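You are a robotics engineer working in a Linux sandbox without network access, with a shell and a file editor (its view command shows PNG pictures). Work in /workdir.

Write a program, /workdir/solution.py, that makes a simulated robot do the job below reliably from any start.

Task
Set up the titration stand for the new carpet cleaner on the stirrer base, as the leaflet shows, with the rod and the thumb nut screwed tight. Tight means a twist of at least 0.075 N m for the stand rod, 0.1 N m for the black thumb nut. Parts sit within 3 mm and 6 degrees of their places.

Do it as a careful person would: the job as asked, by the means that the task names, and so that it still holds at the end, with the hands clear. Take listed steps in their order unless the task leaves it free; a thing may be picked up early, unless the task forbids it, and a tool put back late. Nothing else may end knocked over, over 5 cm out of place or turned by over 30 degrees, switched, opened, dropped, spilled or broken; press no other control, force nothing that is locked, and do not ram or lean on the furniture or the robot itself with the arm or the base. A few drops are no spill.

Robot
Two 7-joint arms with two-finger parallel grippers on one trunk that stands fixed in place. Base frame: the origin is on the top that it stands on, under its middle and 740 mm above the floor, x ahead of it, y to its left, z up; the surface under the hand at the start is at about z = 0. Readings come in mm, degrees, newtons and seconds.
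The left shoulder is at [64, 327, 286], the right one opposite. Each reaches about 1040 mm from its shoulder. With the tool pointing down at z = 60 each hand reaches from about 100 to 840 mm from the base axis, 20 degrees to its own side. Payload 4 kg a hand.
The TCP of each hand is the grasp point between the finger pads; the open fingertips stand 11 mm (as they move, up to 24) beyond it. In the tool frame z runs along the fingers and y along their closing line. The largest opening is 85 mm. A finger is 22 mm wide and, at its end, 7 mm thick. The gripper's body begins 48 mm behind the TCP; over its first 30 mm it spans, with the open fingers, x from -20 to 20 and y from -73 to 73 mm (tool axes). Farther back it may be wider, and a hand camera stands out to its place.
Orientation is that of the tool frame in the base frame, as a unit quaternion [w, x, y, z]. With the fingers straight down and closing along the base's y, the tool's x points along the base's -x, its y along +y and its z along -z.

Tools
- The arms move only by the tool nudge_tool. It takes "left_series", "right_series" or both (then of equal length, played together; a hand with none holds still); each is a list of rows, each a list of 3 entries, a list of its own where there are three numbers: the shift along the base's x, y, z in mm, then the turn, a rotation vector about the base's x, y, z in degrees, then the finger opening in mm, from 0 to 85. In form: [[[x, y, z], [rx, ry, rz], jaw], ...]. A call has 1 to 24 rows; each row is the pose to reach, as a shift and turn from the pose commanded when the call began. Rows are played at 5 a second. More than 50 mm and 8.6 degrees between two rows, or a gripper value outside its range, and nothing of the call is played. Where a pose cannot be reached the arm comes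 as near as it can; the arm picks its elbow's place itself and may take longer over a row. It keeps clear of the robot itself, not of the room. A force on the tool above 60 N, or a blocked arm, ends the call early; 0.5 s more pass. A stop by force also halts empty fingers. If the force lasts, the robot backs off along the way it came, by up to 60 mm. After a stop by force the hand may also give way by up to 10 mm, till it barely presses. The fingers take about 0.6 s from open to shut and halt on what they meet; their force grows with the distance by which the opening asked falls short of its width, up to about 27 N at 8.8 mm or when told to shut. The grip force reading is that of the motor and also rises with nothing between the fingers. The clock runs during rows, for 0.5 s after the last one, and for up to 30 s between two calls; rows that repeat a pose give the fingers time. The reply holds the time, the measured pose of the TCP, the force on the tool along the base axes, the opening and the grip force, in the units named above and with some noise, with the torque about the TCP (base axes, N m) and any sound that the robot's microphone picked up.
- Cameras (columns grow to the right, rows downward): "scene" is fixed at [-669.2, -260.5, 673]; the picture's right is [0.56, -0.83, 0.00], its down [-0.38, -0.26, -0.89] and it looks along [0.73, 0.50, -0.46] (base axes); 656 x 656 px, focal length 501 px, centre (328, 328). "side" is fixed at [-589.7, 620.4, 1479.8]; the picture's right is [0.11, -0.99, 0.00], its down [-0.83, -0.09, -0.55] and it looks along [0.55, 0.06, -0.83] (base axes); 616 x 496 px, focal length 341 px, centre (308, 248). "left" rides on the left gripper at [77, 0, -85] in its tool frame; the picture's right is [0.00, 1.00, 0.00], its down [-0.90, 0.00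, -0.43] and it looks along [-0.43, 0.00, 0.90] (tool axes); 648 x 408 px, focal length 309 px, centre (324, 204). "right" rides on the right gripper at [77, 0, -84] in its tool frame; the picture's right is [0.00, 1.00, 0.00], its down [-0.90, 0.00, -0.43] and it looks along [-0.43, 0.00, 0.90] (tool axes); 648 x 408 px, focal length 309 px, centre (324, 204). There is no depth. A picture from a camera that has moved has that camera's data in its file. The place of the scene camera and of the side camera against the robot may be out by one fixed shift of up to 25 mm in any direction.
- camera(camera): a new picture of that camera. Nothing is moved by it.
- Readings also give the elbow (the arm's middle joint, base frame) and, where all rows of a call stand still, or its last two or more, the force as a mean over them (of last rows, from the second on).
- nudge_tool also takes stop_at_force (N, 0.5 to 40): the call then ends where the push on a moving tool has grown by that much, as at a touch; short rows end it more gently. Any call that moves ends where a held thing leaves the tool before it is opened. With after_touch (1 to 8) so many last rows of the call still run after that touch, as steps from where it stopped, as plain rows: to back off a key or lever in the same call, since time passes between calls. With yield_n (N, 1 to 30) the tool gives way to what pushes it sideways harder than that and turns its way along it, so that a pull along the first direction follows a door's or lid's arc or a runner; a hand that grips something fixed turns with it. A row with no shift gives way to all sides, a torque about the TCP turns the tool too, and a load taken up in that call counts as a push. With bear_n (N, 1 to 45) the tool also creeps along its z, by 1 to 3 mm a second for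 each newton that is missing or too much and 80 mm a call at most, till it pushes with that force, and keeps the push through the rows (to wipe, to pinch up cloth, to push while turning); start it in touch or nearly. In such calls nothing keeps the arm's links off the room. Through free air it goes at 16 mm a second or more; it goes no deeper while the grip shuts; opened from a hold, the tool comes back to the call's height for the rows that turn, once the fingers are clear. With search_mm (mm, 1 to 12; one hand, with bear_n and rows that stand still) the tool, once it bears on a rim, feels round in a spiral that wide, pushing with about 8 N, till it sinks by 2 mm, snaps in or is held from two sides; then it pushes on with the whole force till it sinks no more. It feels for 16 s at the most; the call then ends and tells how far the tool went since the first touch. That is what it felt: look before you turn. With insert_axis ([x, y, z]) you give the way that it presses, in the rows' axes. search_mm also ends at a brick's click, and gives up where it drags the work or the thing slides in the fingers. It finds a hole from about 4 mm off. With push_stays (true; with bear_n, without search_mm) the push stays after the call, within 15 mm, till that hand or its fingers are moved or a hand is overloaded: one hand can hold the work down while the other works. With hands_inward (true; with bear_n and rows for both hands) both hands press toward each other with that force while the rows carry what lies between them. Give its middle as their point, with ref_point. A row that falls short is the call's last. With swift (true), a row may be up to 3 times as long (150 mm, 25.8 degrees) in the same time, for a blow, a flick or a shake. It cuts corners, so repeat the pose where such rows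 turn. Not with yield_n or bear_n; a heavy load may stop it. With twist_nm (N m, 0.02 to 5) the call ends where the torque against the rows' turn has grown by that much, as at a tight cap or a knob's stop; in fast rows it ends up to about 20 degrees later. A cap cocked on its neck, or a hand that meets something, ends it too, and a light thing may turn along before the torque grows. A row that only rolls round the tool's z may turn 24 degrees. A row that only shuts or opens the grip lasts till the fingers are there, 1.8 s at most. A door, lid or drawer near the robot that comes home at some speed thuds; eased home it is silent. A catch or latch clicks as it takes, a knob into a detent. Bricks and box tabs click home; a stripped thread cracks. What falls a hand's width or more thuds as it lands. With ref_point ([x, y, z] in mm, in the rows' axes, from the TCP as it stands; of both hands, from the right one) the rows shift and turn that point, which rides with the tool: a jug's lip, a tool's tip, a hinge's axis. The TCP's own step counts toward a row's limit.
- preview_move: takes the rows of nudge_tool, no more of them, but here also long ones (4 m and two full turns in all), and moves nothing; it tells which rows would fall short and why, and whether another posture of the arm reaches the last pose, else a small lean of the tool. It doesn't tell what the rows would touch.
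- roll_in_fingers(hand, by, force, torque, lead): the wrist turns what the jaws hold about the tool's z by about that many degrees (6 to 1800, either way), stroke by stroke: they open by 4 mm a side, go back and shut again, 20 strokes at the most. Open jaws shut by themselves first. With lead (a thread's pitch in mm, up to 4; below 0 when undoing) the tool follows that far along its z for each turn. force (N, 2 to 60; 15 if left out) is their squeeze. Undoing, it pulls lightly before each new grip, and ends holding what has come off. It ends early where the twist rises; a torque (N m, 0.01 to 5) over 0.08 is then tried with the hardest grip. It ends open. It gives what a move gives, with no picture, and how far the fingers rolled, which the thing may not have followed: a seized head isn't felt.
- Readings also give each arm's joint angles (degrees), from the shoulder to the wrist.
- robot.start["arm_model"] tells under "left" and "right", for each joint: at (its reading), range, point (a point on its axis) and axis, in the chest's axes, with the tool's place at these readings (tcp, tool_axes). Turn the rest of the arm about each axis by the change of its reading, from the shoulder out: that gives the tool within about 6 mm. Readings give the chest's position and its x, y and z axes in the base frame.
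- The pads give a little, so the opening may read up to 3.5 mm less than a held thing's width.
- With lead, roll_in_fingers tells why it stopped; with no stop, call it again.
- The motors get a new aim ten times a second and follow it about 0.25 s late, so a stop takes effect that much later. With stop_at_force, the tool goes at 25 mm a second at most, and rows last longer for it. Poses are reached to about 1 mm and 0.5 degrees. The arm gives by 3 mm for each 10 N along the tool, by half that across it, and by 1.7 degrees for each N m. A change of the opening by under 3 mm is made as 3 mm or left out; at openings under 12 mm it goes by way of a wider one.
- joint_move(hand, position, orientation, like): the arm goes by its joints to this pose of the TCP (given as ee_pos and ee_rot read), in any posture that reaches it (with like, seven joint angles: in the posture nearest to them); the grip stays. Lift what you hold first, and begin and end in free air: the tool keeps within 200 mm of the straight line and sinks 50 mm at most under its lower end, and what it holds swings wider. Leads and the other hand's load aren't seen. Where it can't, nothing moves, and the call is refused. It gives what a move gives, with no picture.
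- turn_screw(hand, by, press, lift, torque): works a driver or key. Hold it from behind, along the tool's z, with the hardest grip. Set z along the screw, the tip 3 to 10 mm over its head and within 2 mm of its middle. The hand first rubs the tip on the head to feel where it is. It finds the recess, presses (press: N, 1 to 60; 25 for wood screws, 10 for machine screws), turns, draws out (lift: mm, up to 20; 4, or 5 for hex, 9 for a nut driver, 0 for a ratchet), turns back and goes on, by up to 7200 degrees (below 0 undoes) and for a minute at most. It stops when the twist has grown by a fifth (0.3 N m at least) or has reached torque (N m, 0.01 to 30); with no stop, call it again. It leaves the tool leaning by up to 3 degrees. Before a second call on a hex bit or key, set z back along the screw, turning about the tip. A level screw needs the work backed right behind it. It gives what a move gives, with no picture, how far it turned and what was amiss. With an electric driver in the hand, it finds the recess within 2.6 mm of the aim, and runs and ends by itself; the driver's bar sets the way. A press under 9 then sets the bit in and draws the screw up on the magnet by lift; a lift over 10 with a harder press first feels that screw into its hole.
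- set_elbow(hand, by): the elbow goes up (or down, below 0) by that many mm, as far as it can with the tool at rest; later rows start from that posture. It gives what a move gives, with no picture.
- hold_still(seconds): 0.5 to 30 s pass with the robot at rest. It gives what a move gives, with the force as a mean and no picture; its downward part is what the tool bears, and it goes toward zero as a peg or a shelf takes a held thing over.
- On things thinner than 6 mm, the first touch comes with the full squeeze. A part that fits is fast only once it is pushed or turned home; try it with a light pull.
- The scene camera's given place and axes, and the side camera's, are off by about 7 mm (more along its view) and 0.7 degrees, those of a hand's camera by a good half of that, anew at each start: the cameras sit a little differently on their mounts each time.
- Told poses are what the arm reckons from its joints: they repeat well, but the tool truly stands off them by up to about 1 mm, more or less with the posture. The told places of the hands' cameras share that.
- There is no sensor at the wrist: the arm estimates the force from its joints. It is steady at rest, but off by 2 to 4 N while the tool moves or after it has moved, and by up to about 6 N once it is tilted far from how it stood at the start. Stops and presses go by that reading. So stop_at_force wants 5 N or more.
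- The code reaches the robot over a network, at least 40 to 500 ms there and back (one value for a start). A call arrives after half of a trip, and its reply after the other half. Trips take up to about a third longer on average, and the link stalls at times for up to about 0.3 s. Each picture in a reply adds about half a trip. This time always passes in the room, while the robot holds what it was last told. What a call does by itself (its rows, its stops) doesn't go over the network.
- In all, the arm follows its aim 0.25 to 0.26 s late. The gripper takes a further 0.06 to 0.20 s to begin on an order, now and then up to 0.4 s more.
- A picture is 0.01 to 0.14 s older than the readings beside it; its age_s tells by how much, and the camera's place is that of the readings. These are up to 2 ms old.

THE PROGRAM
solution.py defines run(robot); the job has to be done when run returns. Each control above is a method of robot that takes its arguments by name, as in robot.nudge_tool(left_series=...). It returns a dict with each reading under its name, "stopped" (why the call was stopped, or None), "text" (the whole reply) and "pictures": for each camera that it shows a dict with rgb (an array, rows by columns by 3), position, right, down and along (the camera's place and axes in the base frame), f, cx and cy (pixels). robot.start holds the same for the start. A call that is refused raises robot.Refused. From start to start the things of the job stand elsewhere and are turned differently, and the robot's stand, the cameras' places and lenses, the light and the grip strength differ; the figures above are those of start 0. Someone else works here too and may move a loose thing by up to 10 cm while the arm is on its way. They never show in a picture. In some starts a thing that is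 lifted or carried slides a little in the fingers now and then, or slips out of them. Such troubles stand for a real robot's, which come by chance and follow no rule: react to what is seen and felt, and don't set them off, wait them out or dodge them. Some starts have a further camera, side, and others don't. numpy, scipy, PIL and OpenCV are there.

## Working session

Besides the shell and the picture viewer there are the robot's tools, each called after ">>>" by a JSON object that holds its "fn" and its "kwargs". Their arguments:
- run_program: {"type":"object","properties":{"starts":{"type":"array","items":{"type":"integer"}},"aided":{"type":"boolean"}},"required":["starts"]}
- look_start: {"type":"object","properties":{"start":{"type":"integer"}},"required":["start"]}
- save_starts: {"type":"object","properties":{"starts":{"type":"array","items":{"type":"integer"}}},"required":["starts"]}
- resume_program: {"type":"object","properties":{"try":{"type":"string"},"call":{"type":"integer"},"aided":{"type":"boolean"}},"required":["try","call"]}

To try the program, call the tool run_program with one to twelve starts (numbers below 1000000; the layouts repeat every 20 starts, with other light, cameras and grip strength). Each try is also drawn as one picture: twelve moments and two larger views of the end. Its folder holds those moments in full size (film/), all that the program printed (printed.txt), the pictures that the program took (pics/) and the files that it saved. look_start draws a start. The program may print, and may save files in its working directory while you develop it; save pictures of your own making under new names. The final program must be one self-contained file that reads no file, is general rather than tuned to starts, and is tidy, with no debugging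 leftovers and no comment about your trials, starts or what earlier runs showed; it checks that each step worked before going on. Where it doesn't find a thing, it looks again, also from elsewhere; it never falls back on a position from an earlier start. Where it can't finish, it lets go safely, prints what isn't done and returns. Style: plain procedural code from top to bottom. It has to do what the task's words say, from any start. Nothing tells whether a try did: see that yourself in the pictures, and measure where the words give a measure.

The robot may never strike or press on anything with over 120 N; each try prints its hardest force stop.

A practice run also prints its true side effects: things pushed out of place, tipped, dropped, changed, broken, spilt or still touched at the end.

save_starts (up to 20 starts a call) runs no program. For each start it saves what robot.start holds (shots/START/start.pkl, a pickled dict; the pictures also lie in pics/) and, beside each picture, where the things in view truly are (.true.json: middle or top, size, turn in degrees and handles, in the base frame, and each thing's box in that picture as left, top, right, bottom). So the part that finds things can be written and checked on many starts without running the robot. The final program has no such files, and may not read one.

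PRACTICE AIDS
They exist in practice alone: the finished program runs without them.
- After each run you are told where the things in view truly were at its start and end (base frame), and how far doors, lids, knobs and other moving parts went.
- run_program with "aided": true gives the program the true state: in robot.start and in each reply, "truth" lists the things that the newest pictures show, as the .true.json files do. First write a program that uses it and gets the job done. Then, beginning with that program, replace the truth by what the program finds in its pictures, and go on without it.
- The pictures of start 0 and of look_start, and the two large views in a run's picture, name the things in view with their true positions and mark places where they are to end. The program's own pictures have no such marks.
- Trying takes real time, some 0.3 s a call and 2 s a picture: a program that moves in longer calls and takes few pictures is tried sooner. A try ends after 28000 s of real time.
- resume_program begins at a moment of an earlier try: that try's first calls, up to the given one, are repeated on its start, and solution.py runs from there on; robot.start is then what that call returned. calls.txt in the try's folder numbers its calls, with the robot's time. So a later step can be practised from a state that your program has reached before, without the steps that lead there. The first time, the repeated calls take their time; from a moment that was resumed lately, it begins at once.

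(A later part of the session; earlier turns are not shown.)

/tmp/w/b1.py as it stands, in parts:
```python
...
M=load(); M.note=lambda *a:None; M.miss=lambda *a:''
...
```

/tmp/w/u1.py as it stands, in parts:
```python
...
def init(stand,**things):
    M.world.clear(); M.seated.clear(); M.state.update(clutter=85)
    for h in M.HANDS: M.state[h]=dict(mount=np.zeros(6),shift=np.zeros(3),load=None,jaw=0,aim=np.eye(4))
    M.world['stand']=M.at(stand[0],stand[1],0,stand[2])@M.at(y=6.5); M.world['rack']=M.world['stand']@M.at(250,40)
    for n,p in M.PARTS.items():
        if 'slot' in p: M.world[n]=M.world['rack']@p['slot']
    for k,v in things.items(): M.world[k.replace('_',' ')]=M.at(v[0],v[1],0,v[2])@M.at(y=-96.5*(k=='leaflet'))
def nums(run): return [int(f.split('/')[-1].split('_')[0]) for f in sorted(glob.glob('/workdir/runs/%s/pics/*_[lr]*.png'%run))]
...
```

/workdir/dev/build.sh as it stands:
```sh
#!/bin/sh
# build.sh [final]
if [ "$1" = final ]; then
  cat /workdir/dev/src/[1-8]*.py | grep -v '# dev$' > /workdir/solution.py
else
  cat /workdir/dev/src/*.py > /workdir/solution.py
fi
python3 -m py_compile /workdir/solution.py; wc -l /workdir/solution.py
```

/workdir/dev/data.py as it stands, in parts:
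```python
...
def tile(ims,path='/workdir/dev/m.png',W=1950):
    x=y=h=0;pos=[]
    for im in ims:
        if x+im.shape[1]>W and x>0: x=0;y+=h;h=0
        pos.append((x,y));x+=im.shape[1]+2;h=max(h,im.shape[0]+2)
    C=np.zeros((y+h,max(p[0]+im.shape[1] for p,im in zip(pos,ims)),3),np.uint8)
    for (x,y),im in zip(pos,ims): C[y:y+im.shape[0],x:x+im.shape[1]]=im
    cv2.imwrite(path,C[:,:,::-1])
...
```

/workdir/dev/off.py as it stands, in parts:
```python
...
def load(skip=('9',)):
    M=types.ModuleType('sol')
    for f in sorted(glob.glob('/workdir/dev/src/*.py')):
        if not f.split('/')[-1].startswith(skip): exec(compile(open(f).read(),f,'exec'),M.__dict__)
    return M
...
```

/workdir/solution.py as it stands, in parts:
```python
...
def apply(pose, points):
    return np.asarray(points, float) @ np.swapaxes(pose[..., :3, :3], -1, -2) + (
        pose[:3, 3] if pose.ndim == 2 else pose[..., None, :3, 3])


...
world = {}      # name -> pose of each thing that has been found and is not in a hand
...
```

```bash
cd /workdir; grep -n "stand rod\|rod end" runs/044_start81/log.txt | head -30; grep "in beaker\|twist\|screwed" runs/044_start81/log.txt; sh dev/build.sh final; awk 'length>120' solution.py; cp solution.py dev/final_045.py; diff dev/final_043.py solution.py
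```

```text
21: 185.0 plan stand rod right tilt 0.0 cost 1.9 (0, 137) 30 [0. 0.]
22: 233.6     recognise stand rod 0.82 err [ 0.1 -0.   0. ] yaw -0 tilt 0
23: 236.2     recognise stand rod 0.78 err [-0.  -0.2  0. ] yaw -0 tilt 0
24: 243.9     hold stand rod 0.77 op 12.1 [-0.  -0.5  0. ] err [-0.5  0.   0. ] yaw -0 tilt 0
25: 247.4     hold stand rod 0.81 op 12.1 [ 0.  -0.   0.6] err [0.3 0.3 0.8] yaw -0 tilt 0
26: 252.5     hold stand rod 0.91 op 12.1 [ 0.   0.  -0.3] err [-0.3  0.3  0.7] yaw 0 tilt 0
28: 255.0     hold stand rod 0.92 op 12.1 [ 0.   0.  -0.2] err [-0.3  0.3  0.5] yaw 0 tilt 0
29: 255.0     rod end 0.64 swing -0.1 0
31: 270.7 SEAT stand rod err [  0.5   0.1 -83. ] yaw 0 tilt 0
32: 271.9     recognise stand rod 0.95 err [ 0.  -0.1 -0.2] yaw 0 tilt 0
33: 271.9 screw stand rod right 1.264404371758915
34: 279.6     recognise stand rod 0.89 err [ 0.4 -0.2 -0.4] yaw 0 tilt 0
35: 479.8   screwed stand rod -0.3 14 the twist at the wrist rose to the torque asked for 42.0 [-0.14, 0.16, -0.05]
36: 482.4     recognise stand rod 0.93 err [ 0.6 -0.1 -1. ] yaw 27 tilt 0
 479.8   screwed stand rod -0.3 14 the twist at the wrist rose to the torque asked for 42.0 [-0.14, 0.16, -0.05]
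 639.0   in beaker 1 0.96 [0.5 0. ] 2.5 err [-0.5  0.7  0. ] yaw 2 tilt 0
 642.0   in beaker 2 0.96 [ 0.8 -0. ] 1.5 err [-0.6  0.5  0. ] yaw 1 tilt 0
 645.2   in beaker 3 0.94 [ 0.5 -0.2] 2.0 err [-0.7  0.6  0. ] yaw 1 tilt 0
 648.5   in beaker 4 0.95 [ 0.5 -0.2] 2.0 err [-0.7  0.7  0. ] yaw 1 tilt 0
1003.5   twist burette 4 -1.2 err [-0.2  0.1  0. ] yaw -1 tilt 0
1312.7   screwed thumb nut -0.1 14 the twist at the wrist rose to the torque asked for 70.0 [0.17, -0.16, 0.03]
1479.2   twist yellow vial 4 -1.2 err [-0.  -0.4  0. ] yaw -2 tilt 0
1587.1   twist green vial 4 0.0 err [-0.  0.  0.] yaw -1 tilt 0
1863 /workdir/solution.py
1048a1049,1050
>     if name in PARTS:
>         best[distance(grid + 3 * UP, obstacles(without=PARTS)) < 3] = -1
1102c1104,1105
<                 if score * support > best:
---
>                 in_furniture = is_lying(pose) and clearance(pose, balls_of(SHAPES[name]), obstacles(without=PARTS)) < -3
>                 if score * support > best and not in_furniture:
1245c1248,1251
<     if world[name][2, 3] > 3 and not is_lying(world[name]):
---
>     places = [world[name]] if world[name][2, 3] > 3 and not is_lying(world[name]) else []
>     if "slot" in PARTS.get(name, {}):
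>         places.append(world["rack"] @ PARTS[name]["slot"])
>     for place in places:
1248c1254
<         if name != "stir bar" and recognise(name, world[name], views):
---
>         if name != "stir bar" and recognise(name, place, views):
1336a1343,1346
>     if "slot" in PARTS[name] and opening_of(hand) < state[hand]["origin"][1]["width"] - 4.5:
>         # Only its thin top is left between the fingertips.
>         tips = apply(np.linalg.inv(hold), [0, 0, finger_reach(opening_of(hand))])
>         hold = hold @ at(z=tips[2] + 10 - height_of(name))
1381a1392,1396
>     sag = (tool_to_place(hand, state[hand]["origin"][0]) - grasp)[2, 3]
>     if sag > 22:
>         raise Trouble(f"the {name} has slid too far in the fingers")
>     if sag > 5:
>         rise(hand, sag)
1649c1664
<     return off < 1.9 and askew < 3.4
---
>     return off < 1.5 and askew < 3.4
```

>>> {"fn": "run_program", "kwargs": {"starts": [92,94,95,96,98,99,100,101,106,107,108,110]}}

```text
start 92: the program ran to its end; ended at 1970 s after 761 calls; force stops 0; side effects: none; picture: runs/045_start92/film.png
truly, at the start (base frame, mm): titration beaker middle [583.0, 451.0, 41.0], turned 88.0 degrees; long red spacer middle [535.0, 260.0, 41.0], turned 88.0 degrees; short black spacer middle [503.0, 522.0, 25.0], turned -96.0 degrees; electrode head middle [443.0, 394.0, 10.0], turned 144.0 degrees; short burette middle [258.0, 32.0, 140.0], turned -135.0 degrees; burette arm middle [385.0, -12.0, 6.0], turned 64.0 degrees; burette funnel middle [219.0, 0.0, 98.0], turned -135.0 degrees; green cleaner vial middle [750.0, 396.0, 33.0], turned -120.0 degrees; yellow cleaner vial middle [772.0, 545.0, 33.0], turned -153.0 degrees; stand rod middle [290.0, 71.0, 98.0],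 turned -135.0 degrees; black thumb nut middle [187.0, 120.0, 10.0], turned 174.0 degrees; titration stirrer base middle [363.0, 210.0, 75.0], turned -135.0 degrees; leaflet middle [656.0, 114.0, 133.0], turned -139.0 degrees
truly, at the end (base frame, mm): titration beaker middle [354.0, 219.0, 86.0], turned -135.0 degrees; large stir bar middle [355.0, 220.0, 53.0], turned -135.0 degrees; long red spacer middle [418.0, 156.0, 86.0], turned 83.0 degrees; short black spacer middle [418.0, 156.0, 171.0], turned -156.0 degrees; electrode head middle [381.0, 193.0, 136.0], turned -135.0 degrees; plug-head pH electrode middle [358.0, 236.0, 129.0], turned 31.0 degrees; temperature probe middle [336.0, 215.0, 130.0], turned -75.0 degrees; short burette middle [370.0, 204.0, 192.0], turned -136.0 degrees; burette arm middle [392.0, 182.0, 201.0], turned 45.0 degrees; burette funnel middle [366.0, 207.0, 278.0], turned -90.0 degrees; green cleaner vial middle [364.0, 291.0, 78.0], turned -133.0 degrees; yellow cleaner vial middle [283.0, 209.0, 78.0], turned -137.0 degrees; black thumb nut middle [417.0, 156.0, 217.0], turned 158.0 degrees; tissue box middle [198.0, -389.0, 85.0], turned -123.0 degrees
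truly, parts that move: light switch rocker turns from -7 (shut) to 7 (open) degrees: 7 at the start, 7 to 7 on the way, 7 at the end
stir bar: the stir bar is not where it was
The titration stand is set up.

start 94: the program ran to its end; ended at 1622 s after 722 calls; force stops 0; side effects: none; picture: runs/045_start94/film.png
truly, at the start (base frame, mm): titration beaker middle [705.0, 655.0, 41.0], turned -16.0 degrees; large stir bar middle [570.0, 455.0, 4.0], turned 162.0 degrees; long red spacer middle [252.0, 412.0, 41.0], turned 177.0 degrees; short black spacer middle [425.0, 317.0, 25.0], turned -84.0 degrees; electrode head middle [580.0, 347.0, 10.0], turned -123.0 degrees; plug-head pH electrode middle [184.0, -35.0, 77.0], turned -135.0 degrees; temperature probe middle [149.0, -71.0, 78.0], turned -135.0 degrees; short burette middle [258.0, 32.0, 140.0], turned -135.0 degrees; burette arm middle [743.0, 393.0, 6.0], turned 159.0 degrees; burette funnel middle [219.0, 0.0, 98.0], turned -135.0 degrees; green cleaner vial middle [449.0, 479.0, 33.0], turned 25.0 degrees; yellow cleaner vial middle [548.0, 635.0, 33.0], turned -25.0 degrees; stand rod middle [290.0, 71.0, 98.0], turned -135.0 degrees; black thumb nut middle [153.0, 324.0, 10.0], turned 73.0 degrees; titration stirrer base middle [363.0, 210.0, 75.0], turned -135.0 degrees; leaflet middle [616.0, 108.0, 133.0], turned -137.0 degrees
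truly, at the end (base frame, mm): titration beaker middle [355.0, 219.0, 86.0], turned -134.0 degrees; large stir bar middle [355.0, 219.0, 53.0], turned -135.0 degrees; long red spacer middle [417.0, 155.0, 86.0], turned 148.0 degrees; electrode head middle [382.0, 192.0, 136.0], turned -135.0 degrees; plug-head pH electrode middle [359.0, 235.0, 129.0], turned 30.0 degrees; temperature probe middle [337.0, 215.0, 130.0], turned -87.0 degrees; short burette middle [370.0, 203.0, 192.0], turned -135.0 degrees; burette arm middle [393.0, 181.0, 201.0], turned 45.0 degrees; burette funnel middle [367.0, 206.0, 278.0], turned -105.0 degrees; green cleaner vial middle [364.0, 290.0, 78.0], turned -136.0 degrees; yellow cleaner vial middle [282.0, 209.0, 78.0], turned -133.0 degrees; black thumb nut middle [417.0, 156.0, 217.0], turned -28.0 degrees; tissue box middle [198.0, -389.0, 85.0], turned -123.0 degrees
truly, parts that move: light switch rocker turns from -7 (shut) to 7 (open) degrees: 7 at the start, 7 to 7 on the way, 7 at the end
The titration stand is set up.

start 95: the program ran to its end; ended at 1675 s after 793 calls; force stops 0; side effects: none; picture: runs/045_start95/film.png
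truly, at the start (base frame, mm): titration beaker middle [387.0, 145.0, 41.0], turned -57.0 degrees; long red spacer middle [514.0, 316.0, 41.0], turned 73.0 degrees; short black spacer middle [653.0, 326.0, 25.0], turned 143.0 degrees; electrode head middle [393.0, 429.0, 10.0], turned -145.0 degrees; plug-head pH electrode middle [42.0, -177.0, 77.0], turned -135.0 degrees; temperature probe middle [7.0, -212.0, 78.0], turned -135.0 degrees; short burette middle [116.0, -109.0, 140.0], turned -135.0 degrees; burette arm middle [304.0, 258.0, 6.0], turned 139.0 degrees; burette funnel middle [78.0, -141.0, 98.0], turned -135.0 degrees; green cleaner vial middle [626.0, 421.0, 33.0], turned -123.0 degrees; yellow cleaner vial middle [476.0, 100.0, 33.0], turned 19.0 degrees; stand rod middle [149.0, -71.0, 98.0], turned -135.0 degrees; black thumb nut middle [368.0, 6.0, 10.0], turned 125.0 degrees; leaflet middle [548.0, -30.0, 133.0], turned -137.0 degrees; titration stirrer base middle [222.0, 68.0, 75.0], turned -135.0 degrees
truly, at the end (base frame, mm): titration beaker middle [214.0, 78.0, 86.0], turned -136.0 degrees; large stir bar middle [213.0, 77.0, 53.0], turned -137.0 degrees; long red spacer middle [276.0, 14.0, 86.0], turned 118.0 degrees; short black spacer middle [276.0, 13.0, 171.0], turned 111.0 degrees; electrode head middle [240.0, 50.0, 136.0], turned -135.0 degrees; plug-head pH electrode middle [217.0, 93.0, 129.0], turned -150.0 degrees; temperature probe middle [195.0, 72.0, 130.0], turned -134.0 degrees; short burette middle [228.0, 60.0, 192.0], turned -136.0 degrees; burette arm middle [251.0, 39.0, 201.0], turned -135.0 degrees; burette funnel middle [225.0, 64.0, 278.0], turned -90.0 degrees; green cleaner vial middle [223.0, 149.0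, 78.0], turned -134.0 degrees; yellow cleaner vial middle [140.0, 67.0, 78.0], turned -136.0 degrees; stand rod middle [276.0, 14.0, 137.0], turned -90.0 degrees; black thumb nut middle [276.0, 14.0, 217.0], turned 85.0 degrees; leaflet middle [548.0, -30.0, 133.0], turned -137.0 degrees
truly, parts that move: light switch rocker turns from -7 (shut) to 7 (open) degrees: 7 at the start, 7 to 7 on the way, 7 at the end
The titration stand is set up.

start 96: the program ran to its end; ended at 1653 s after 735 calls; force stops 0; side effects: none; picture: runs/045_start96/film.png
truly, at the start (base frame, mm): titration beaker middle [500.0, 365.0, 41.0], turned -85.0 degrees; large stir bar middle [362.0, 322.0, 4.0], turned -166.0 degrees; long red spacer middle [137.0, 224.0, 41.0], turned 55.0 degrees; short black spacer middle [402.0, 105.0, 25.0], turned -146.0 degrees; electrode head middle [426.0, 212.0, 10.0], turned -171.0 degrees; plug-head pH electrode middle [42.0, -177.0, 77.0], turned -135.0 degrees; temperature probe middle [7.0, -212.0, 78.0], turned -135.0 degrees; short burette middle [116.0, -109.0, 140.0], turned -135.0 degrees; burette arm middle [599.0, 277.0, 6.0], turned -110.0 degrees; burette funnel middle [78.0, -141.0, 98.0], turned -135.0 degrees; green cleaner vial middle [164.0, 280.0, 33.0], turned 177.0 degrees; yellow cleaner vial middle [677.0, 308.0, 33.0], turned 161.0 degrees; stand rod middle [148.0, -71.0, 98.0], turned -135.0 degrees; black thumb nut middle [322.0, 148.0, 10.0], turned -153.0 degrees; leaflet middle [559.0, -29.0, 133.0], turned -135.0 degrees; titration stirrer base middle [222.0, 68.0, 75.0], turned -135.0 degrees
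truly, at the end (base frame, mm): titration beaker middle [213.0, 78.0, 86.0], turned -136.0 degrees; large stir bar middle [213.0, 77.0, 53.0], turned 45.0 degrees; long red spacer middle [276.0, 13.0, 86.0], turned 84.0 degrees; short black spacer middle [276.0, 14.0, 171.0], turned 154.0 degrees; electrode head middle [240.0, 51.0, 136.0], turned -135.0 degrees; plug-head pH electrode middle [217.0, 94.0, 129.0], turned -150.0 degrees; temperature probe middle [195.0, 74.0, 130.0], turned -134.0 degrees; short burette middle [228.0, 62.0, 192.0], turned -136.0 degrees; burette arm middle [251.0, 39.0, 201.0], turned -135.0 degrees; burette funnel middle [226.0, 65.0, 278.0], turned -106.0 degrees; green cleaner vial middle [223.0, 150.0, 78.0], turned -134.0 degrees; yellow cleaner vial middle [142.0, 67.0, 78.0], turned -133.0 degrees; stand rod middle [276.0, 14.0, 137.0], turned -85.0 degrees; black thumb nut middle [276.0, 14.0, 217.0], turned -122.0 degrees
truly, parts that move: light switch rocker turns from -7 (shut) to 7 (open) degrees: 7 at the start, 7 to 7 on the way, 7 at the end
The titration stand is set up.

start 98: the program ran to its end; ended at 2102 s after 833 calls; force stops 0; side effects: none; picture: runs/045_start98/film.png
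truly, at the start (base frame, mm): titration beaker middle [320.0, 408.0, 41.0], turned 37.0 degrees; long red spacer middle [528.0, 210.0, 41.0], turned 87.0 degrees; short black spacer middle [275.0, 228.0, 25.0], turned -103.0 degrees; electrode head middle [439.0, 178.0, 10.0], turned 45.0 degrees; plug-head pH electrode middle [42.0, -177.0, 77.0], turned -135.0 degrees; temperature probe middle [7.0, -212.0, 78.0], turned -135.0 degrees; short burette middle [116.0, -109.0, 140.0], turned -135.0 degrees; burette arm middle [227.0, 326.0, 6.0], turned 149.0 degrees; burette funnel middle [78.0, -141.0, 98.0], turned -135.0 degrees; green cleaner vial middle [357.0, 304.0, 33.0], turned -146.0 degrees; yellow cleaner vial middle [457.0, 384.0, 33.0], turned 88.0 degrees; stand rod middle [149.0, -71.0, 98.0], turned -135.0 degrees; black thumb nut middle [84.0, -43.0, 10.0], turned -46.0 degrees; leaflet middle [534.0, -50.0, 133.0], turned -134.0 degrees; titration stirrer base middle [222.0, 68.0, 75.0], turned -135.0 degrees
truly, at the end (base frame, mm): titration beaker middle [213.0, 78.0, 86.0], turned -136.0 degrees; large stir bar middle [212.0, 78.0, 53.0], turned 46.0 degrees; long red spacer middle [276.0, 14.0, 86.0], turned 143.0 degrees; short black spacer middle [277.0, 14.0, 171.0], turned -118.0 degrees; electrode head middle [240.0, 51.0, 136.0], turned -135.0 degrees; plug-head pH electrode middle [218.0, 93.0, 129.0], turned -147.0 degrees; temperature probe middle [196.0, 74.0, 130.0], turned -135.0 degrees; short burette middle [229.0, 62.0, 192.0], turned -135.0 degrees; burette arm middle [252.0, 39.0, 201.0], turned -135.0 degrees; burette funnel middle [226.0, 66.0, 278.0], turned -105.0 degrees; green cleaner vial middle [224.0, 149.0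, 78.0], turned -137.0 degrees; yellow cleaner vial middle [140.0, 66.0, 78.0], turned -132.0 degrees; stand rod middle [276.0, 14.0, 137.0], turned -84.0 degrees; black thumb nut middle [276.0, 14.0, 217.0], turned -109.0 degrees; leaflet middle [534.0, -50.0, 133.0], turned -134.0 degrees
truly, parts that move: light switch rocker turns from -7 (shut) to 7 (open) degrees: 7 at the start, 7 to 7 on the way, 7 at the end
The titration stand is set up.

start 99: the program ran to its end; ended at 1755 s after 778 calls; force stops 0; side effects: none; picture: runs/045_start99/film.png
truly, at the start (base frame, mm): titration beaker middle [542.0, 649.0, 41.0], turned 154.0 degrees; large stir bar middle [318.0, 415.0, 4.0], turned -179.0 degrees; long red spacer middle [798.0, 292.0, 41.0], turned -1.0 degrees; short black spacer middle [631.0, 518.0, 25.0], turned 140.0 degrees; electrode head middle [646.0, 338.0, 10.0], turned 3.0 degrees; plug-head pH electrode middle [184.0, -35.0, 77.0], turned -135.0 degrees; temperature probe middle [149.0, -71.0, 78.0], turned -135.0 degrees; short burette middle [258.0, 32.0, 140.0], turned -135.0 degrees; burette arm middle [425.0, 382.0, 6.0], turned -55.0 degrees; burette funnel middle [219.0, 0.0, 98.0], turned -135.0 degrees; green cleaner vial middle [836.0, 355.0, 33.0], turned 110.0 degrees; yellow cleaner vial middle [467.0, 469.0, 33.0], turned -120.0 degrees; stand rod middle [290.0, 71.0, 98.0], turned -135.0 degrees; black thumb nut middle [447.0, 74.0, 10.0], turned 132.0 degrees; titration stirrer base middle [363.0, 210.0, 75.0], turned -135.0 degrees; leaflet middle [649.0, 64.0, 133.0], turned -134.0 degrees
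truly, at the end (base frame, mm): titration beaker middle [355.0, 219.0, 86.0], turned -136.0 degrees; large stir bar middle [353.0, 219.0, 53.0], turned -134.0 degrees; long red spacer middle [418.0, 155.0, 86.0], turned 0.0 degrees; short black spacer middle [418.0, 155.0, 171.0], turned 95.0 degrees; electrode head middle [380.0, 192.0, 136.0], turned -135.0 degrees; plug-head pH electrode middle [357.0, 235.0, 129.0], turned 30.0 degrees; temperature probe middle [335.0, 214.0, 130.0], turned -75.0 degrees; short burette middle [369.0, 202.0, 192.0], turned -135.0 degrees; burette arm middle [392.0, 181.0, 201.0], turned -135.0 degrees; burette funnel middle [366.0, 206.0, 278.0], turned -90.0 degrees; green cleaner vial middle [364.0, 291.0, 78.0], turned -136.0 degrees; yellow cleaner vial middle [281.0, 208.0, 78.0], turned -134.0 degrees; stand rod middle [417.0, 156.0, 137.0], turned -60.0 degrees; black thumb nut middle [417.0, 156.0, 217.0], turned 57.0 degrees; tissue box middle [198.0, -389.0, 85.0], turned -123.0 degrees
truly, parts that move: light switch rocker turns from -7 (shut) to 7 (open) degrees: 7 at the start, 7 to 7 on the way, 7 at the end
The titration stand is set up.

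start 100: the program ran to its end; ended at 1770 s after 778 calls; force stops 0; side effects: none; picture: runs/045_start100/film.png
truly, at the start (base frame, mm): titration beaker middle [290.0, 344.0, 41.0], turned 122.0 degrees; large stir bar middle [371.0, 148.0, 4.0], turned 110.0 degrees; long red spacer middle [371.0, 445.0, 41.0], turned 64.0 degrees; short black spacer middle [314.0, 195.0, 25.0], turned 165.0 degrees; electrode head middle [516.0, 259.0, 10.0], turned -11.0 degrees; plug-head pH electrode middle [42.0, -177.0, 77.0], turned -135.0 degrees; temperature probe middle [7.0, -212.0, 78.0], turned -135.0 degrees; short burette middle [116.0, -109.0, 140.0], turned -135.0 degrees; burette arm middle [420.0, 77.0, 6.0], turned -88.0 degrees; burette funnel middle [78.0, -141.0, 98.0], turned -135.0 degrees; green cleaner vial middle [601.0, 325.0, 33.0], turned 134.0 degrees; yellow cleaner vial middle [572.0, 178.0, 33.0], turned -90.0 degrees; stand rod middle [149.0, -71.0, 98.0], turned -135.0 degrees; black thumb nut middle [44.0, -81.0, 10.0], turned 110.0 degrees; leaflet middle [576.0, -6.0, 133.0], turned -135.0 degrees; titration stirrer base middle [222.0, 68.0, 75.0], turned -135.0 degrees
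truly, at the end (base frame, mm): titration beaker middle [212.0, 78.0, 86.0], turned -134.0 degrees; large stir bar middle [212.0, 76.0, 53.0], turned 46.0 degrees; long red spacer middle [276.0, 14.0, 86.0], turned 169.0 degrees; short black spacer middle [276.0, 14.0, 171.0], turned 165.0 degrees; electrode head middle [239.0, 50.0, 136.0], turned -135.0 degrees; plug-head pH electrode middle [216.0, 92.0, 129.0], turned -150.0 degrees; temperature probe middle [195.0, 73.0, 130.0], turned -134.0 degrees; short burette middle [227.0, 61.0, 192.0], turned -135.0 degrees; burette arm middle [251.0, 39.0, 201.0], turned -135.0 degrees; burette funnel middle [225.0, 65.0, 278.0], turned -105.0 degrees; green cleaner vial middle [223.0, 149.0, 78.0], turned -132.0 degrees; yellow cleaner vial middle [141.0, 68.0, 78.0], turned -137.0 degrees; stand rod middle [276.0, 14.0, 137.0], turned -84.0 degrees; black thumb nut middle [276.0, 14.0, 217.0], turned 80.0 degrees
truly, parts that move: light switch rocker turns from -7 (shut) to 7 (open) degrees: 7 at the start, 7 to 7 on the way, 7 at the end
The titration stand is set up.

start 101: the program ran to its end; ended at 1716 s after 699 calls; force stops 0; side effects: none; picture: runs/045_start101/film.png
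truly, at the start (base frame, mm): titration beaker middle [462.0, 296.0, 41.0], turned -43.0 degrees; large stir bar middle [428.0, -28.0, 4.0], turned -89.0 degrees; long red spacer middle [351.0, 208.0, 41.0], turned 2.0 degrees; short black spacer middle [178.0, 370.0, 25.0], turned 97.0 degrees; electrode head middle [366.0, 100.0, 10.0], turned -100.0 degrees; plug-head pH electrode middle [355.0, -445.0, 77.0], turned -90.0 degrees; temperature probe middle [355.0, -495.0, 78.0], turned -90.0 degrees; short burette middle [359.0, -345.0, 140.0], turned -90.0 degrees; burette arm middle [479.0, -135.0, 6.0], turned 0.0 degrees; burette funnel middle [355.0, -395.0, 98.0], turned -90.0 degrees; green cleaner vial middle [349.0, 383.0, 33.0], turned 58.0 degrees; yellow cleaner vial middle [285.0, 176.0, 33.0], turned -52.0 degrees; stand rod middle [355.0, -295.0, 98.0], turned -90.0 degrees; black thumb nut middle [433.0, -396.0, 10.0], turned 83.0 degrees; leaflet middle [618.0, -4.0, 133.0], turned -89.0 degrees; light switch rocker middle [735.0, 300.0, 453.0], turned to 7.0 degrees (shut -7.0, open 7.0)
truly, at the end (base frame, mm): titration beaker middle [296.0, -146.0, 86.0], turned -90.0 degrees; large stir bar middle [295.0, -146.0, 53.0], turned -90.0 degrees; long red spacer middle [386.0, -145.0, 86.0], turned 62.0 degrees; short black spacer middle [385.0, -145.0, 171.0], turned -9.0 degrees; electrode head middle [334.0, -145.0, 136.0], turned -90.0 degrees; plug-head pH electrode middle [287.0, -131.0, 129.0], turned 75.0 degrees; temperature probe middle [286.0, -162.0, 130.0], turned -15.0 degrees; short burette middle [317.0, -146.0, 192.0], turned -90.0 degrees; burette arm middle [350.0, -145.0, 201.0], turned -90.0 degrees; burette funnel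 middle [313.0, -145.0, 278.0], turned -30.0 degrees; green cleaner vial middle [252.0, -86.0, 78.0], turned -89.0 degrees; yellow cleaner vial middle [252.0, -203.0, 78.0], turned -89.0 degrees; stand rod middle [385.0, -145.0, 137.0], turned -117.0 degrees; black thumb nut middle [385.0, -145.0, 217.0], turned 34.0 degrees
truly, parts that move: light switch rocker turns from -7 (shut) to 7 (open) degrees: 7 at the start, 7 to 7 on the way, 7 at the end
beaker: the beaker is not where it was
The titration stand is set up.

start 106: the program ran to its end; ended at 1928 s after 812 calls; force stops 0; side effects: none; picture: runs/045_start106/film.png
truly, at the start (base frame, mm): titration beaker middle [348.0, 436.0, 41.0], turned 48.0 degrees; large stir bar middle [582.0, 453.0, 4.0], turned -70.0 degrees; long red spacer middle [484.0, 510.0, 41.0], turned -90.0 degrees; short black spacer middle [668.0, 640.0, 25.0], turned 72.0 degrees; electrode head middle [580.0, 329.0, 10.0], turned 58.0 degrees; plug-head pH electrode middle [184.0, -35.0, 77.0], turned -135.0 degrees; temperature probe middle [148.0, -71.0, 78.0], turned -135.0 degrees; short burette middle [258.0, 32.0, 140.0], turned -135.0 degrees; burette arm middle [484.0, 278.0, 6.0], turned -116.0 degrees; burette funnel middle [219.0, 0.0, 98.0], turned -135.0 degrees; green cleaner vial middle [689.0, 347.0, 33.0], turned 78.0 degrees; yellow cleaner vial middle [710.0, 503.0, 33.0], turned -37.0 degrees; stand rod middle [290.0, 71.0, 98.0], turned -135.0 degrees; black thumb nut middle [493.0, 116.0, 10.0], turned 6.0 degrees; titration stirrer base middle [363.0, 210.0, 75.0], turned -135.0 degrees; leaflet middle [701.0, 113.0, 133.0], turned -135.0 degrees
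truly, at the end (base frame, mm): titration beaker middle [355.0, 220.0, 86.0], turned -136.0 degrees; large stir bar middle [353.0, 219.0, 53.0], turned 44.0 degrees; long red spacer middle [417.0, 155.0, 86.0], turned -150.0 degrees; short black spacer middle [417.0, 156.0, 171.0], turned -1.0 degrees; electrode head middle [381.0, 191.0, 136.0], turned -135.0 degrees; plug-head pH electrode middle [357.0, 235.0, 129.0], turned 34.0 degrees; temperature probe middle [336.0, 214.0, 130.0], turned -87.0 degrees; short burette middle [370.0, 202.0, 192.0], turned -135.0 degrees; burette arm middle [392.0, 180.0, 201.0], turned -135.0 degrees; burette funnel middle [367.0, 206.0, 278.0], turned -105.0 degrees; green cleaner vial middle [364.0, 291.0, 78.0], turned -135.0 degrees; yellow cleaner vial middle [282.0, 208.0, 78.0], turned -133.0 degrees; stand rod middle [417.0, 155.0, 137.0], turned -52.0 degrees; black thumb nut middle [417.0, 155.0, 217.0], turned -88.0 degrees; tissue box middle [198.0, -389.0, 85.0], turned -123.0 degrees
truly, parts that move: light switch rocker turns from -7 (shut) to 7 (open) degrees: 7 at the start, 7 to 7 on the way, 7 at the end
beaker: the beaker is not where it was
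The titration stand is set up.

start 107: the program ran to its end; ended at 1496 s after 664 calls; force stops 0; side effects: none; picture: runs/045_start107/film.png
truly, at the start (base frame, mm): titration beaker middle [795.0, 418.0, 41.0], turned -164.0 degrees; long red spacer middle [562.0, 180.0, 41.0], turned -38.0 degrees; short black spacer middle [708.0, 388.0, 25.0], turned -166.0 degrees; electrode head middle [532.0, 317.0, 10.0], turned -179.0 degrees; plug-head pH electrode middle [184.0, -35.0, 77.0], turned -135.0 degrees; temperature probe middle [149.0, -71.0, 78.0], turned -135.0 degrees; short burette middle [258.0, 32.0, 140.0], turned -135.0 degrees; burette arm middle [378.0, 428.0, 6.0], turned 57.0 degrees; burette funnel middle [219.0, 0.0, 98.0], turned -135.0 degrees; green cleaner vial middle [622.0, 395.0, 33.0], turned 44.0 degrees; yellow cleaner vial middle [611.0, 462.0, 33.0], turned -119.0 degrees; stand rod middle [290.0, 71.0, 98.0], turned -135.0 degrees; black thumb nut middle [381.0, 33.0, 10.0], turned -86.0 degrees; titration stirrer base middle [363.0, 210.0, 75.0], turned -135.0 degrees; leaflet middle [700.0, 113.0, 133.0], turned -135.0 degrees
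truly, at the end (base frame, mm): titration beaker middle [353.0, 218.0, 86.0], turned -135.0 degrees; large stir bar middle [355.0, 218.0, 53.0], turned 47.0 degrees; long red spacer middle [418.0, 155.0, 86.0], turned -22.0 degrees; short black spacer middle [417.0, 155.0, 171.0], turned 165.0 degrees; electrode head middle [381.0, 192.0, 136.0], turned -135.0 degrees; plug-head pH electrode middle [358.0, 235.0, 129.0], turned 30.0 degrees; temperature probe middle [337.0, 215.0, 130.0], turned -60.0 degrees; short burette middle [370.0, 203.0, 192.0], turned -134.0 degrees; burette arm middle [393.0, 181.0, 201.0], turned 45.0 degrees; burette funnel middle [367.0, 206.0, 278.0], turned -90.0 degrees; green cleaner vial middle [364.0, 292.0, 78.0], turned -138.0 degrees; yellow cleaner vial middle [282.0, 209.0, 78.0], turned -135.0 degrees; stand rod middle [417.0, 156.0, 137.0], turned -60.0 degrees; black thumb nut middle [417.0, 156.0, 217.0], turned -118.0 degrees; tissue box middle [198.0, -389.0, 85.0], turned -123.0 degrees
truly, parts that move: light switch rocker turns from -7 (shut) to 7 (open) degrees: 7 at the start, 7 to 7 on the way, 7 at the end
The titration stand is set up.

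start 108: the program ran to its end; ended at 1621 s after 772 calls; force stops 0; side effects: none; picture: runs/045_start108/film.png
truly, at the start (base frame, mm): titration beaker middle [343.0, 226.0, 41.0], turned -93.0 degrees; long red spacer middle [401.0, 353.0, 41.0], turned 13.0 degrees; short black spacer middle [195.0, 235.0, 25.0], turned -173.0 degrees; electrode head middle [494.0, 176.0, 10.0], turned -159.0 degrees; plug-head pH electrode middle [42.0, -177.0, 77.0], turned -135.0 degrees; temperature probe middle [7.0, -212.0, 78.0], turned -135.0 degrees; short burette middle [116.0, -109.0, 140.0], turned -135.0 degrees; burette arm middle [420.0, 472.0, 6.0], turned -111.0 degrees; burette funnel middle [78.0, -141.0, 98.0], turned -135.0 degrees; green cleaner vial middle [597.0, 200.0, 33.0], turned -1.0 degrees; yellow cleaner vial middle [673.0, 278.0, 33.0], turned 119.0 degrees; stand rod middle [149.0, -71.0, 98.0], turned -135.0 degrees; black thumb nut middle [374.0, 18.0, 10.0], turned 152.0 degrees; leaflet middle [545.0, -42.0, 133.0], turned -136.0 degrees; titration stirrer base middle [222.0, 68.0, 75.0], turned -135.0 degrees
truly, at the end (base frame, mm): titration beaker middle [214.0, 78.0, 86.0], turned -137.0 degrees; long red spacer middle [277.0, 14.0, 86.0], turned 52.0 degrees; short black spacer middle [277.0, 14.0, 171.0], turned 157.0 degrees; electrode head middle [240.0, 50.0, 136.0], turned -135.0 degrees; plug-head pH electrode middle [217.0, 94.0, 129.0], turned -135.0 degrees; temperature probe middle [195.0, 74.0, 130.0], turned -132.0 degrees; short burette middle [229.0, 61.0, 192.0], turned -136.0 degrees; burette arm middle [251.0, 38.0, 201.0], turned -136.0 degrees; burette funnel middle [226.0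, 65.0, 278.0], turned -105.0 degrees; green cleaner vial middle [224.0, 150.0, 78.0], turned -135.0 degrees; yellow cleaner vial middle [140.0, 67.0, 78.0], turned -134.0 degrees; stand rod middle [276.0, 14.0, 137.0], turned -82.0 degrees; black thumb nut middle [276.0, 14.0, 217.0], turned 112.0 degrees; leaflet middle [545.0, -42.0, 133.0], turned -136.0 degrees
truly, parts that move: light switch rocker turns from -7 (shut) to 7 (open) degrees: 7 at the start, 7 to 7 on the way, 7 at the end
The titration stand is set up.

start 110: the program ran to its end; ended at 1693 s after 810 calls; force stops 0; side effects: none; picture: runs/045_start110/film.png
truly, at the start (base frame, mm): titration beaker middle [380.0, 256.0, 41.0], turned 88.0 degrees; large stir bar middle [171.0, 279.0, 4.0], turned -33.0 degrees; long red spacer middle [346.0, 346.0, 41.0], turned 26.0 degrees; short black spacer middle [112.0, 228.0, 25.0], turned 175.0 degrees; electrode head middle [388.0, 81.0, 10.0], turned -113.0 degrees; plug-head pH electrode middle [355.0, -395.0, 77.0], turned -90.0 degrees; temperature probe middle [355.0, -445.0, 78.0], turned -90.0 degrees; short burette middle [359.0, -295.0, 140.0], turned -90.0 degrees; burette arm middle [138.0, 146.0, 6.0], turned 156.0 degrees; burette funnel middle [355.0, -345.0, 98.0], turned -90.0 degrees; green cleaner vial middle [311.0, 236.0, 33.0], turned -60.0 degrees; yellow cleaner vial middle [168.0, 415.0, 33.0], turned -21.0 degrees; stand rod middle [355.0, -245.0, 98.0], turned -90.0 degrees; black thumb nut middle [508.0, -201.0, 10.0], turned -145.0 degrees; leaflet middle [615.0, 78.0, 133.0], turned -89.0 degrees; titration stirrer base middle [308.0, -95.0, 75.0], turned -90.0 degrees
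truly, at the end (base frame, mm): titration beaker middle [295.0, -94.0, 86.0], turned -88.0 degrees; large stir bar middle [295.0, -94.0, 53.0], turned 90.0 degrees; long red spacer middle [385.0, -95.0, 86.0], turned -93.0 degrees; short black spacer middle [386.0, -95.0, 171.0], turned -171.0 degrees; electrode head middle [334.0, -95.0, 136.0], turned -90.0 degrees; plug-head pH electrode middle [287.0, -81.0, 129.0], turned 75.0 degrees; temperature probe middle [286.0, -111.0, 130.0], turned 0.0 degrees; short burette middle [318.0, -95.0, 192.0], turned -89.0 degrees; burette arm middle [350.0, -95.0, 201.0], turned 90.0 degrees; burette funnel middle [314.0, -95.0, 278.0], turned -45.0 degrees; green cleaner vial middle [251.0, -36.0, 78.0], turned -89.0 degrees; yellow cleaner vial middle [253.0, -153.0, 78.0], turned -90.0 degrees; stand rod middle [385.0, -95.0, 137.0], turned 9.0 degrees; black thumb nut middle [385.0, -95.0, 217.0], turned 167.0 degrees
truly, parts that move: light switch rocker turns from -7 (shut) to 7 (open) degrees: 7 at the start, 7 to 7 on the way, 7 at the end
stand rod: the stand rod does not go onto its stud
The titration stand is set up.
```

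```bash
cd /workdir; cmp solution.py dev/final_045.py && cmp solution.py runs/045_start92/solution.py && echo same; cat > /tmp/w/u3.py <<'EOF'
from u1 import *
def best(run,stand,point,count,lo,size,vertical=False):
    init(stand); P=M.apply(M.world['stand'],point); out=[]
    N=nums(run)
    for n in N[int(len(N)*lo):]:
        f=glob.glob('/workdir/runs/%s/pics/%03d_*.png'%(run,n))[0]
        d=json.load(open(f[:-3]+'json')); r=P-d['position']; z=r@d['along']
        if z<50: continue
        x,y=d['cx']+d['f']*(r@d['right'])/z,d['cy']+d['f']*(r@d['down'])/z
        if 60<x<588 and 30<y<330: out.append((n,f,x,y,np.hypot(*r[:2]),z))
    return out
ims=[]
for run in ('045_start92','045_start94'):
    c=best(run,(363,210,-135),[0,70,170],3,0.72,0)
    for n,f,x,y,h,z in [c[i] for i in np.linspace(0,len(c)-1,3).astype(int)]:
        ims.append(lab(cv2.imread(f)[:,:,::-1].copy(),'%s %d'%(run,n)))
c=[k for k in best('045_start108',(222,68,-135),[0,-19.9,53],3,0.2,0) if k[4]<30]
print([(k[0],round(k[4]),round(k[5])) for k in c])
for n,f,x,y,h,z in c[-6:]:
    im=cv2.imread(f)[:,:,::-1]; x,y=int(x),max(int(y),68)
    ims.append(lab(cv2.resize(im[y-68:y+68,max(0,x-108):x+108],None,fx=3,fy=3,interpolation=cv2.INTER_CUBIC),'108 %d'%n))
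tile(ims)
EOF
cd /tmp/w; python3 u3.py
```

```text
same
[(309, 2, 200), (335, 2, 309), (348, 1, 310), (360, 1, 310), (373, 1, 310), (385, 1, 310), (388, 24, 307), (391, 23, 307), (394, 25, 317)]
```

View /workdir/dev/m.png

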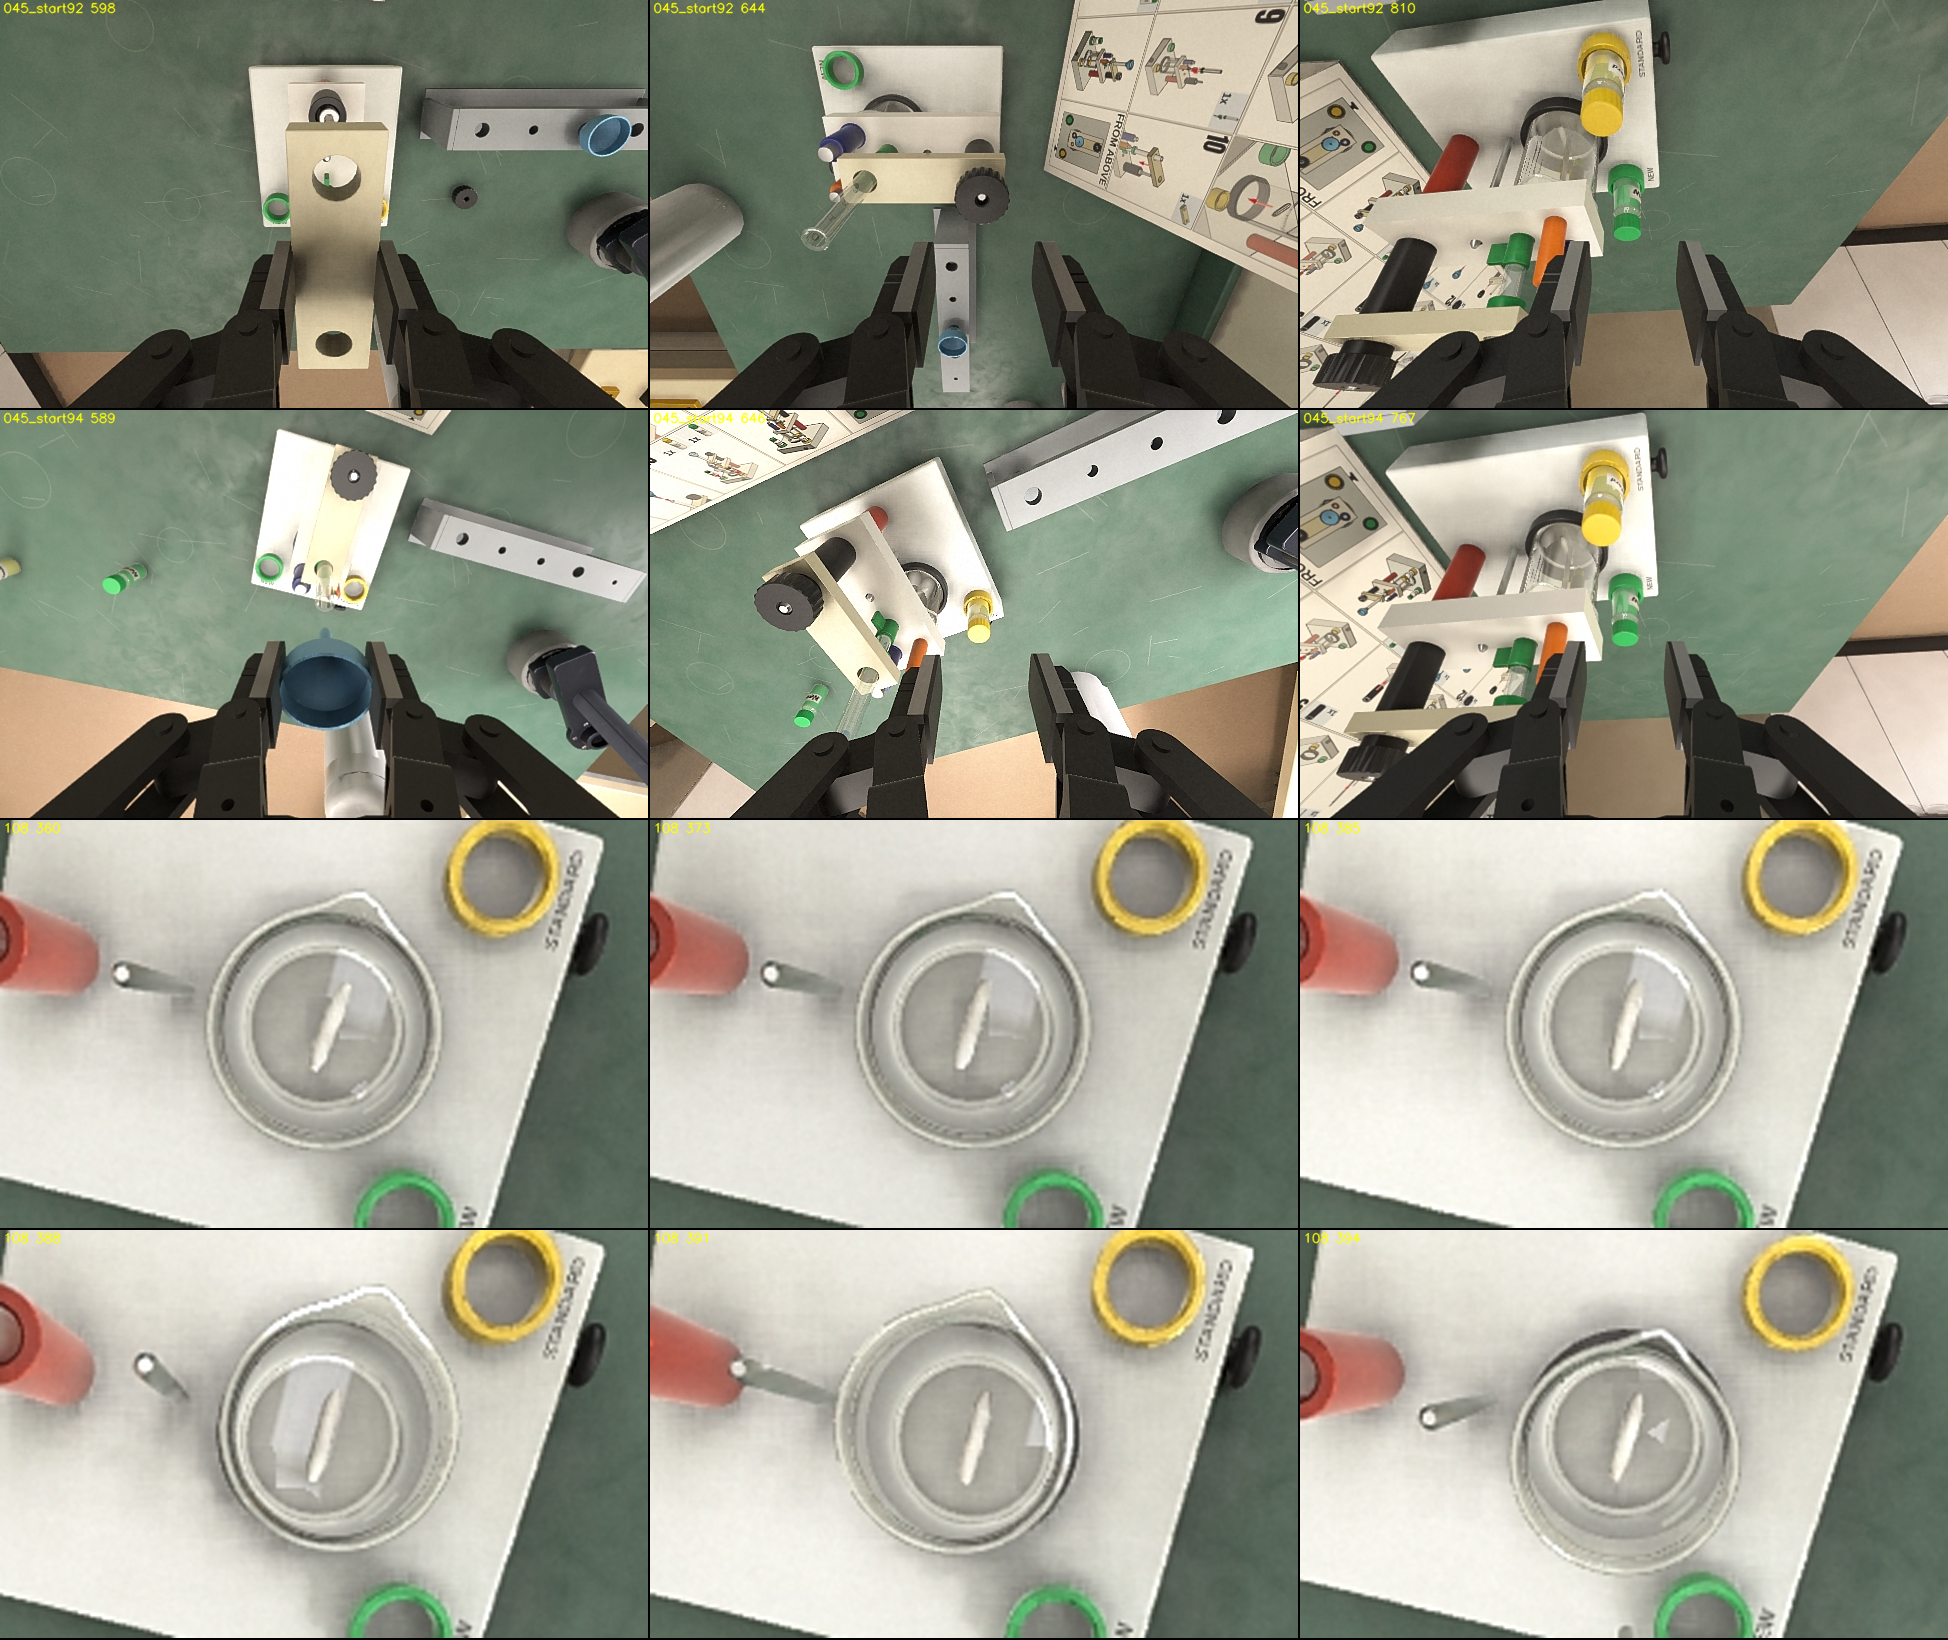

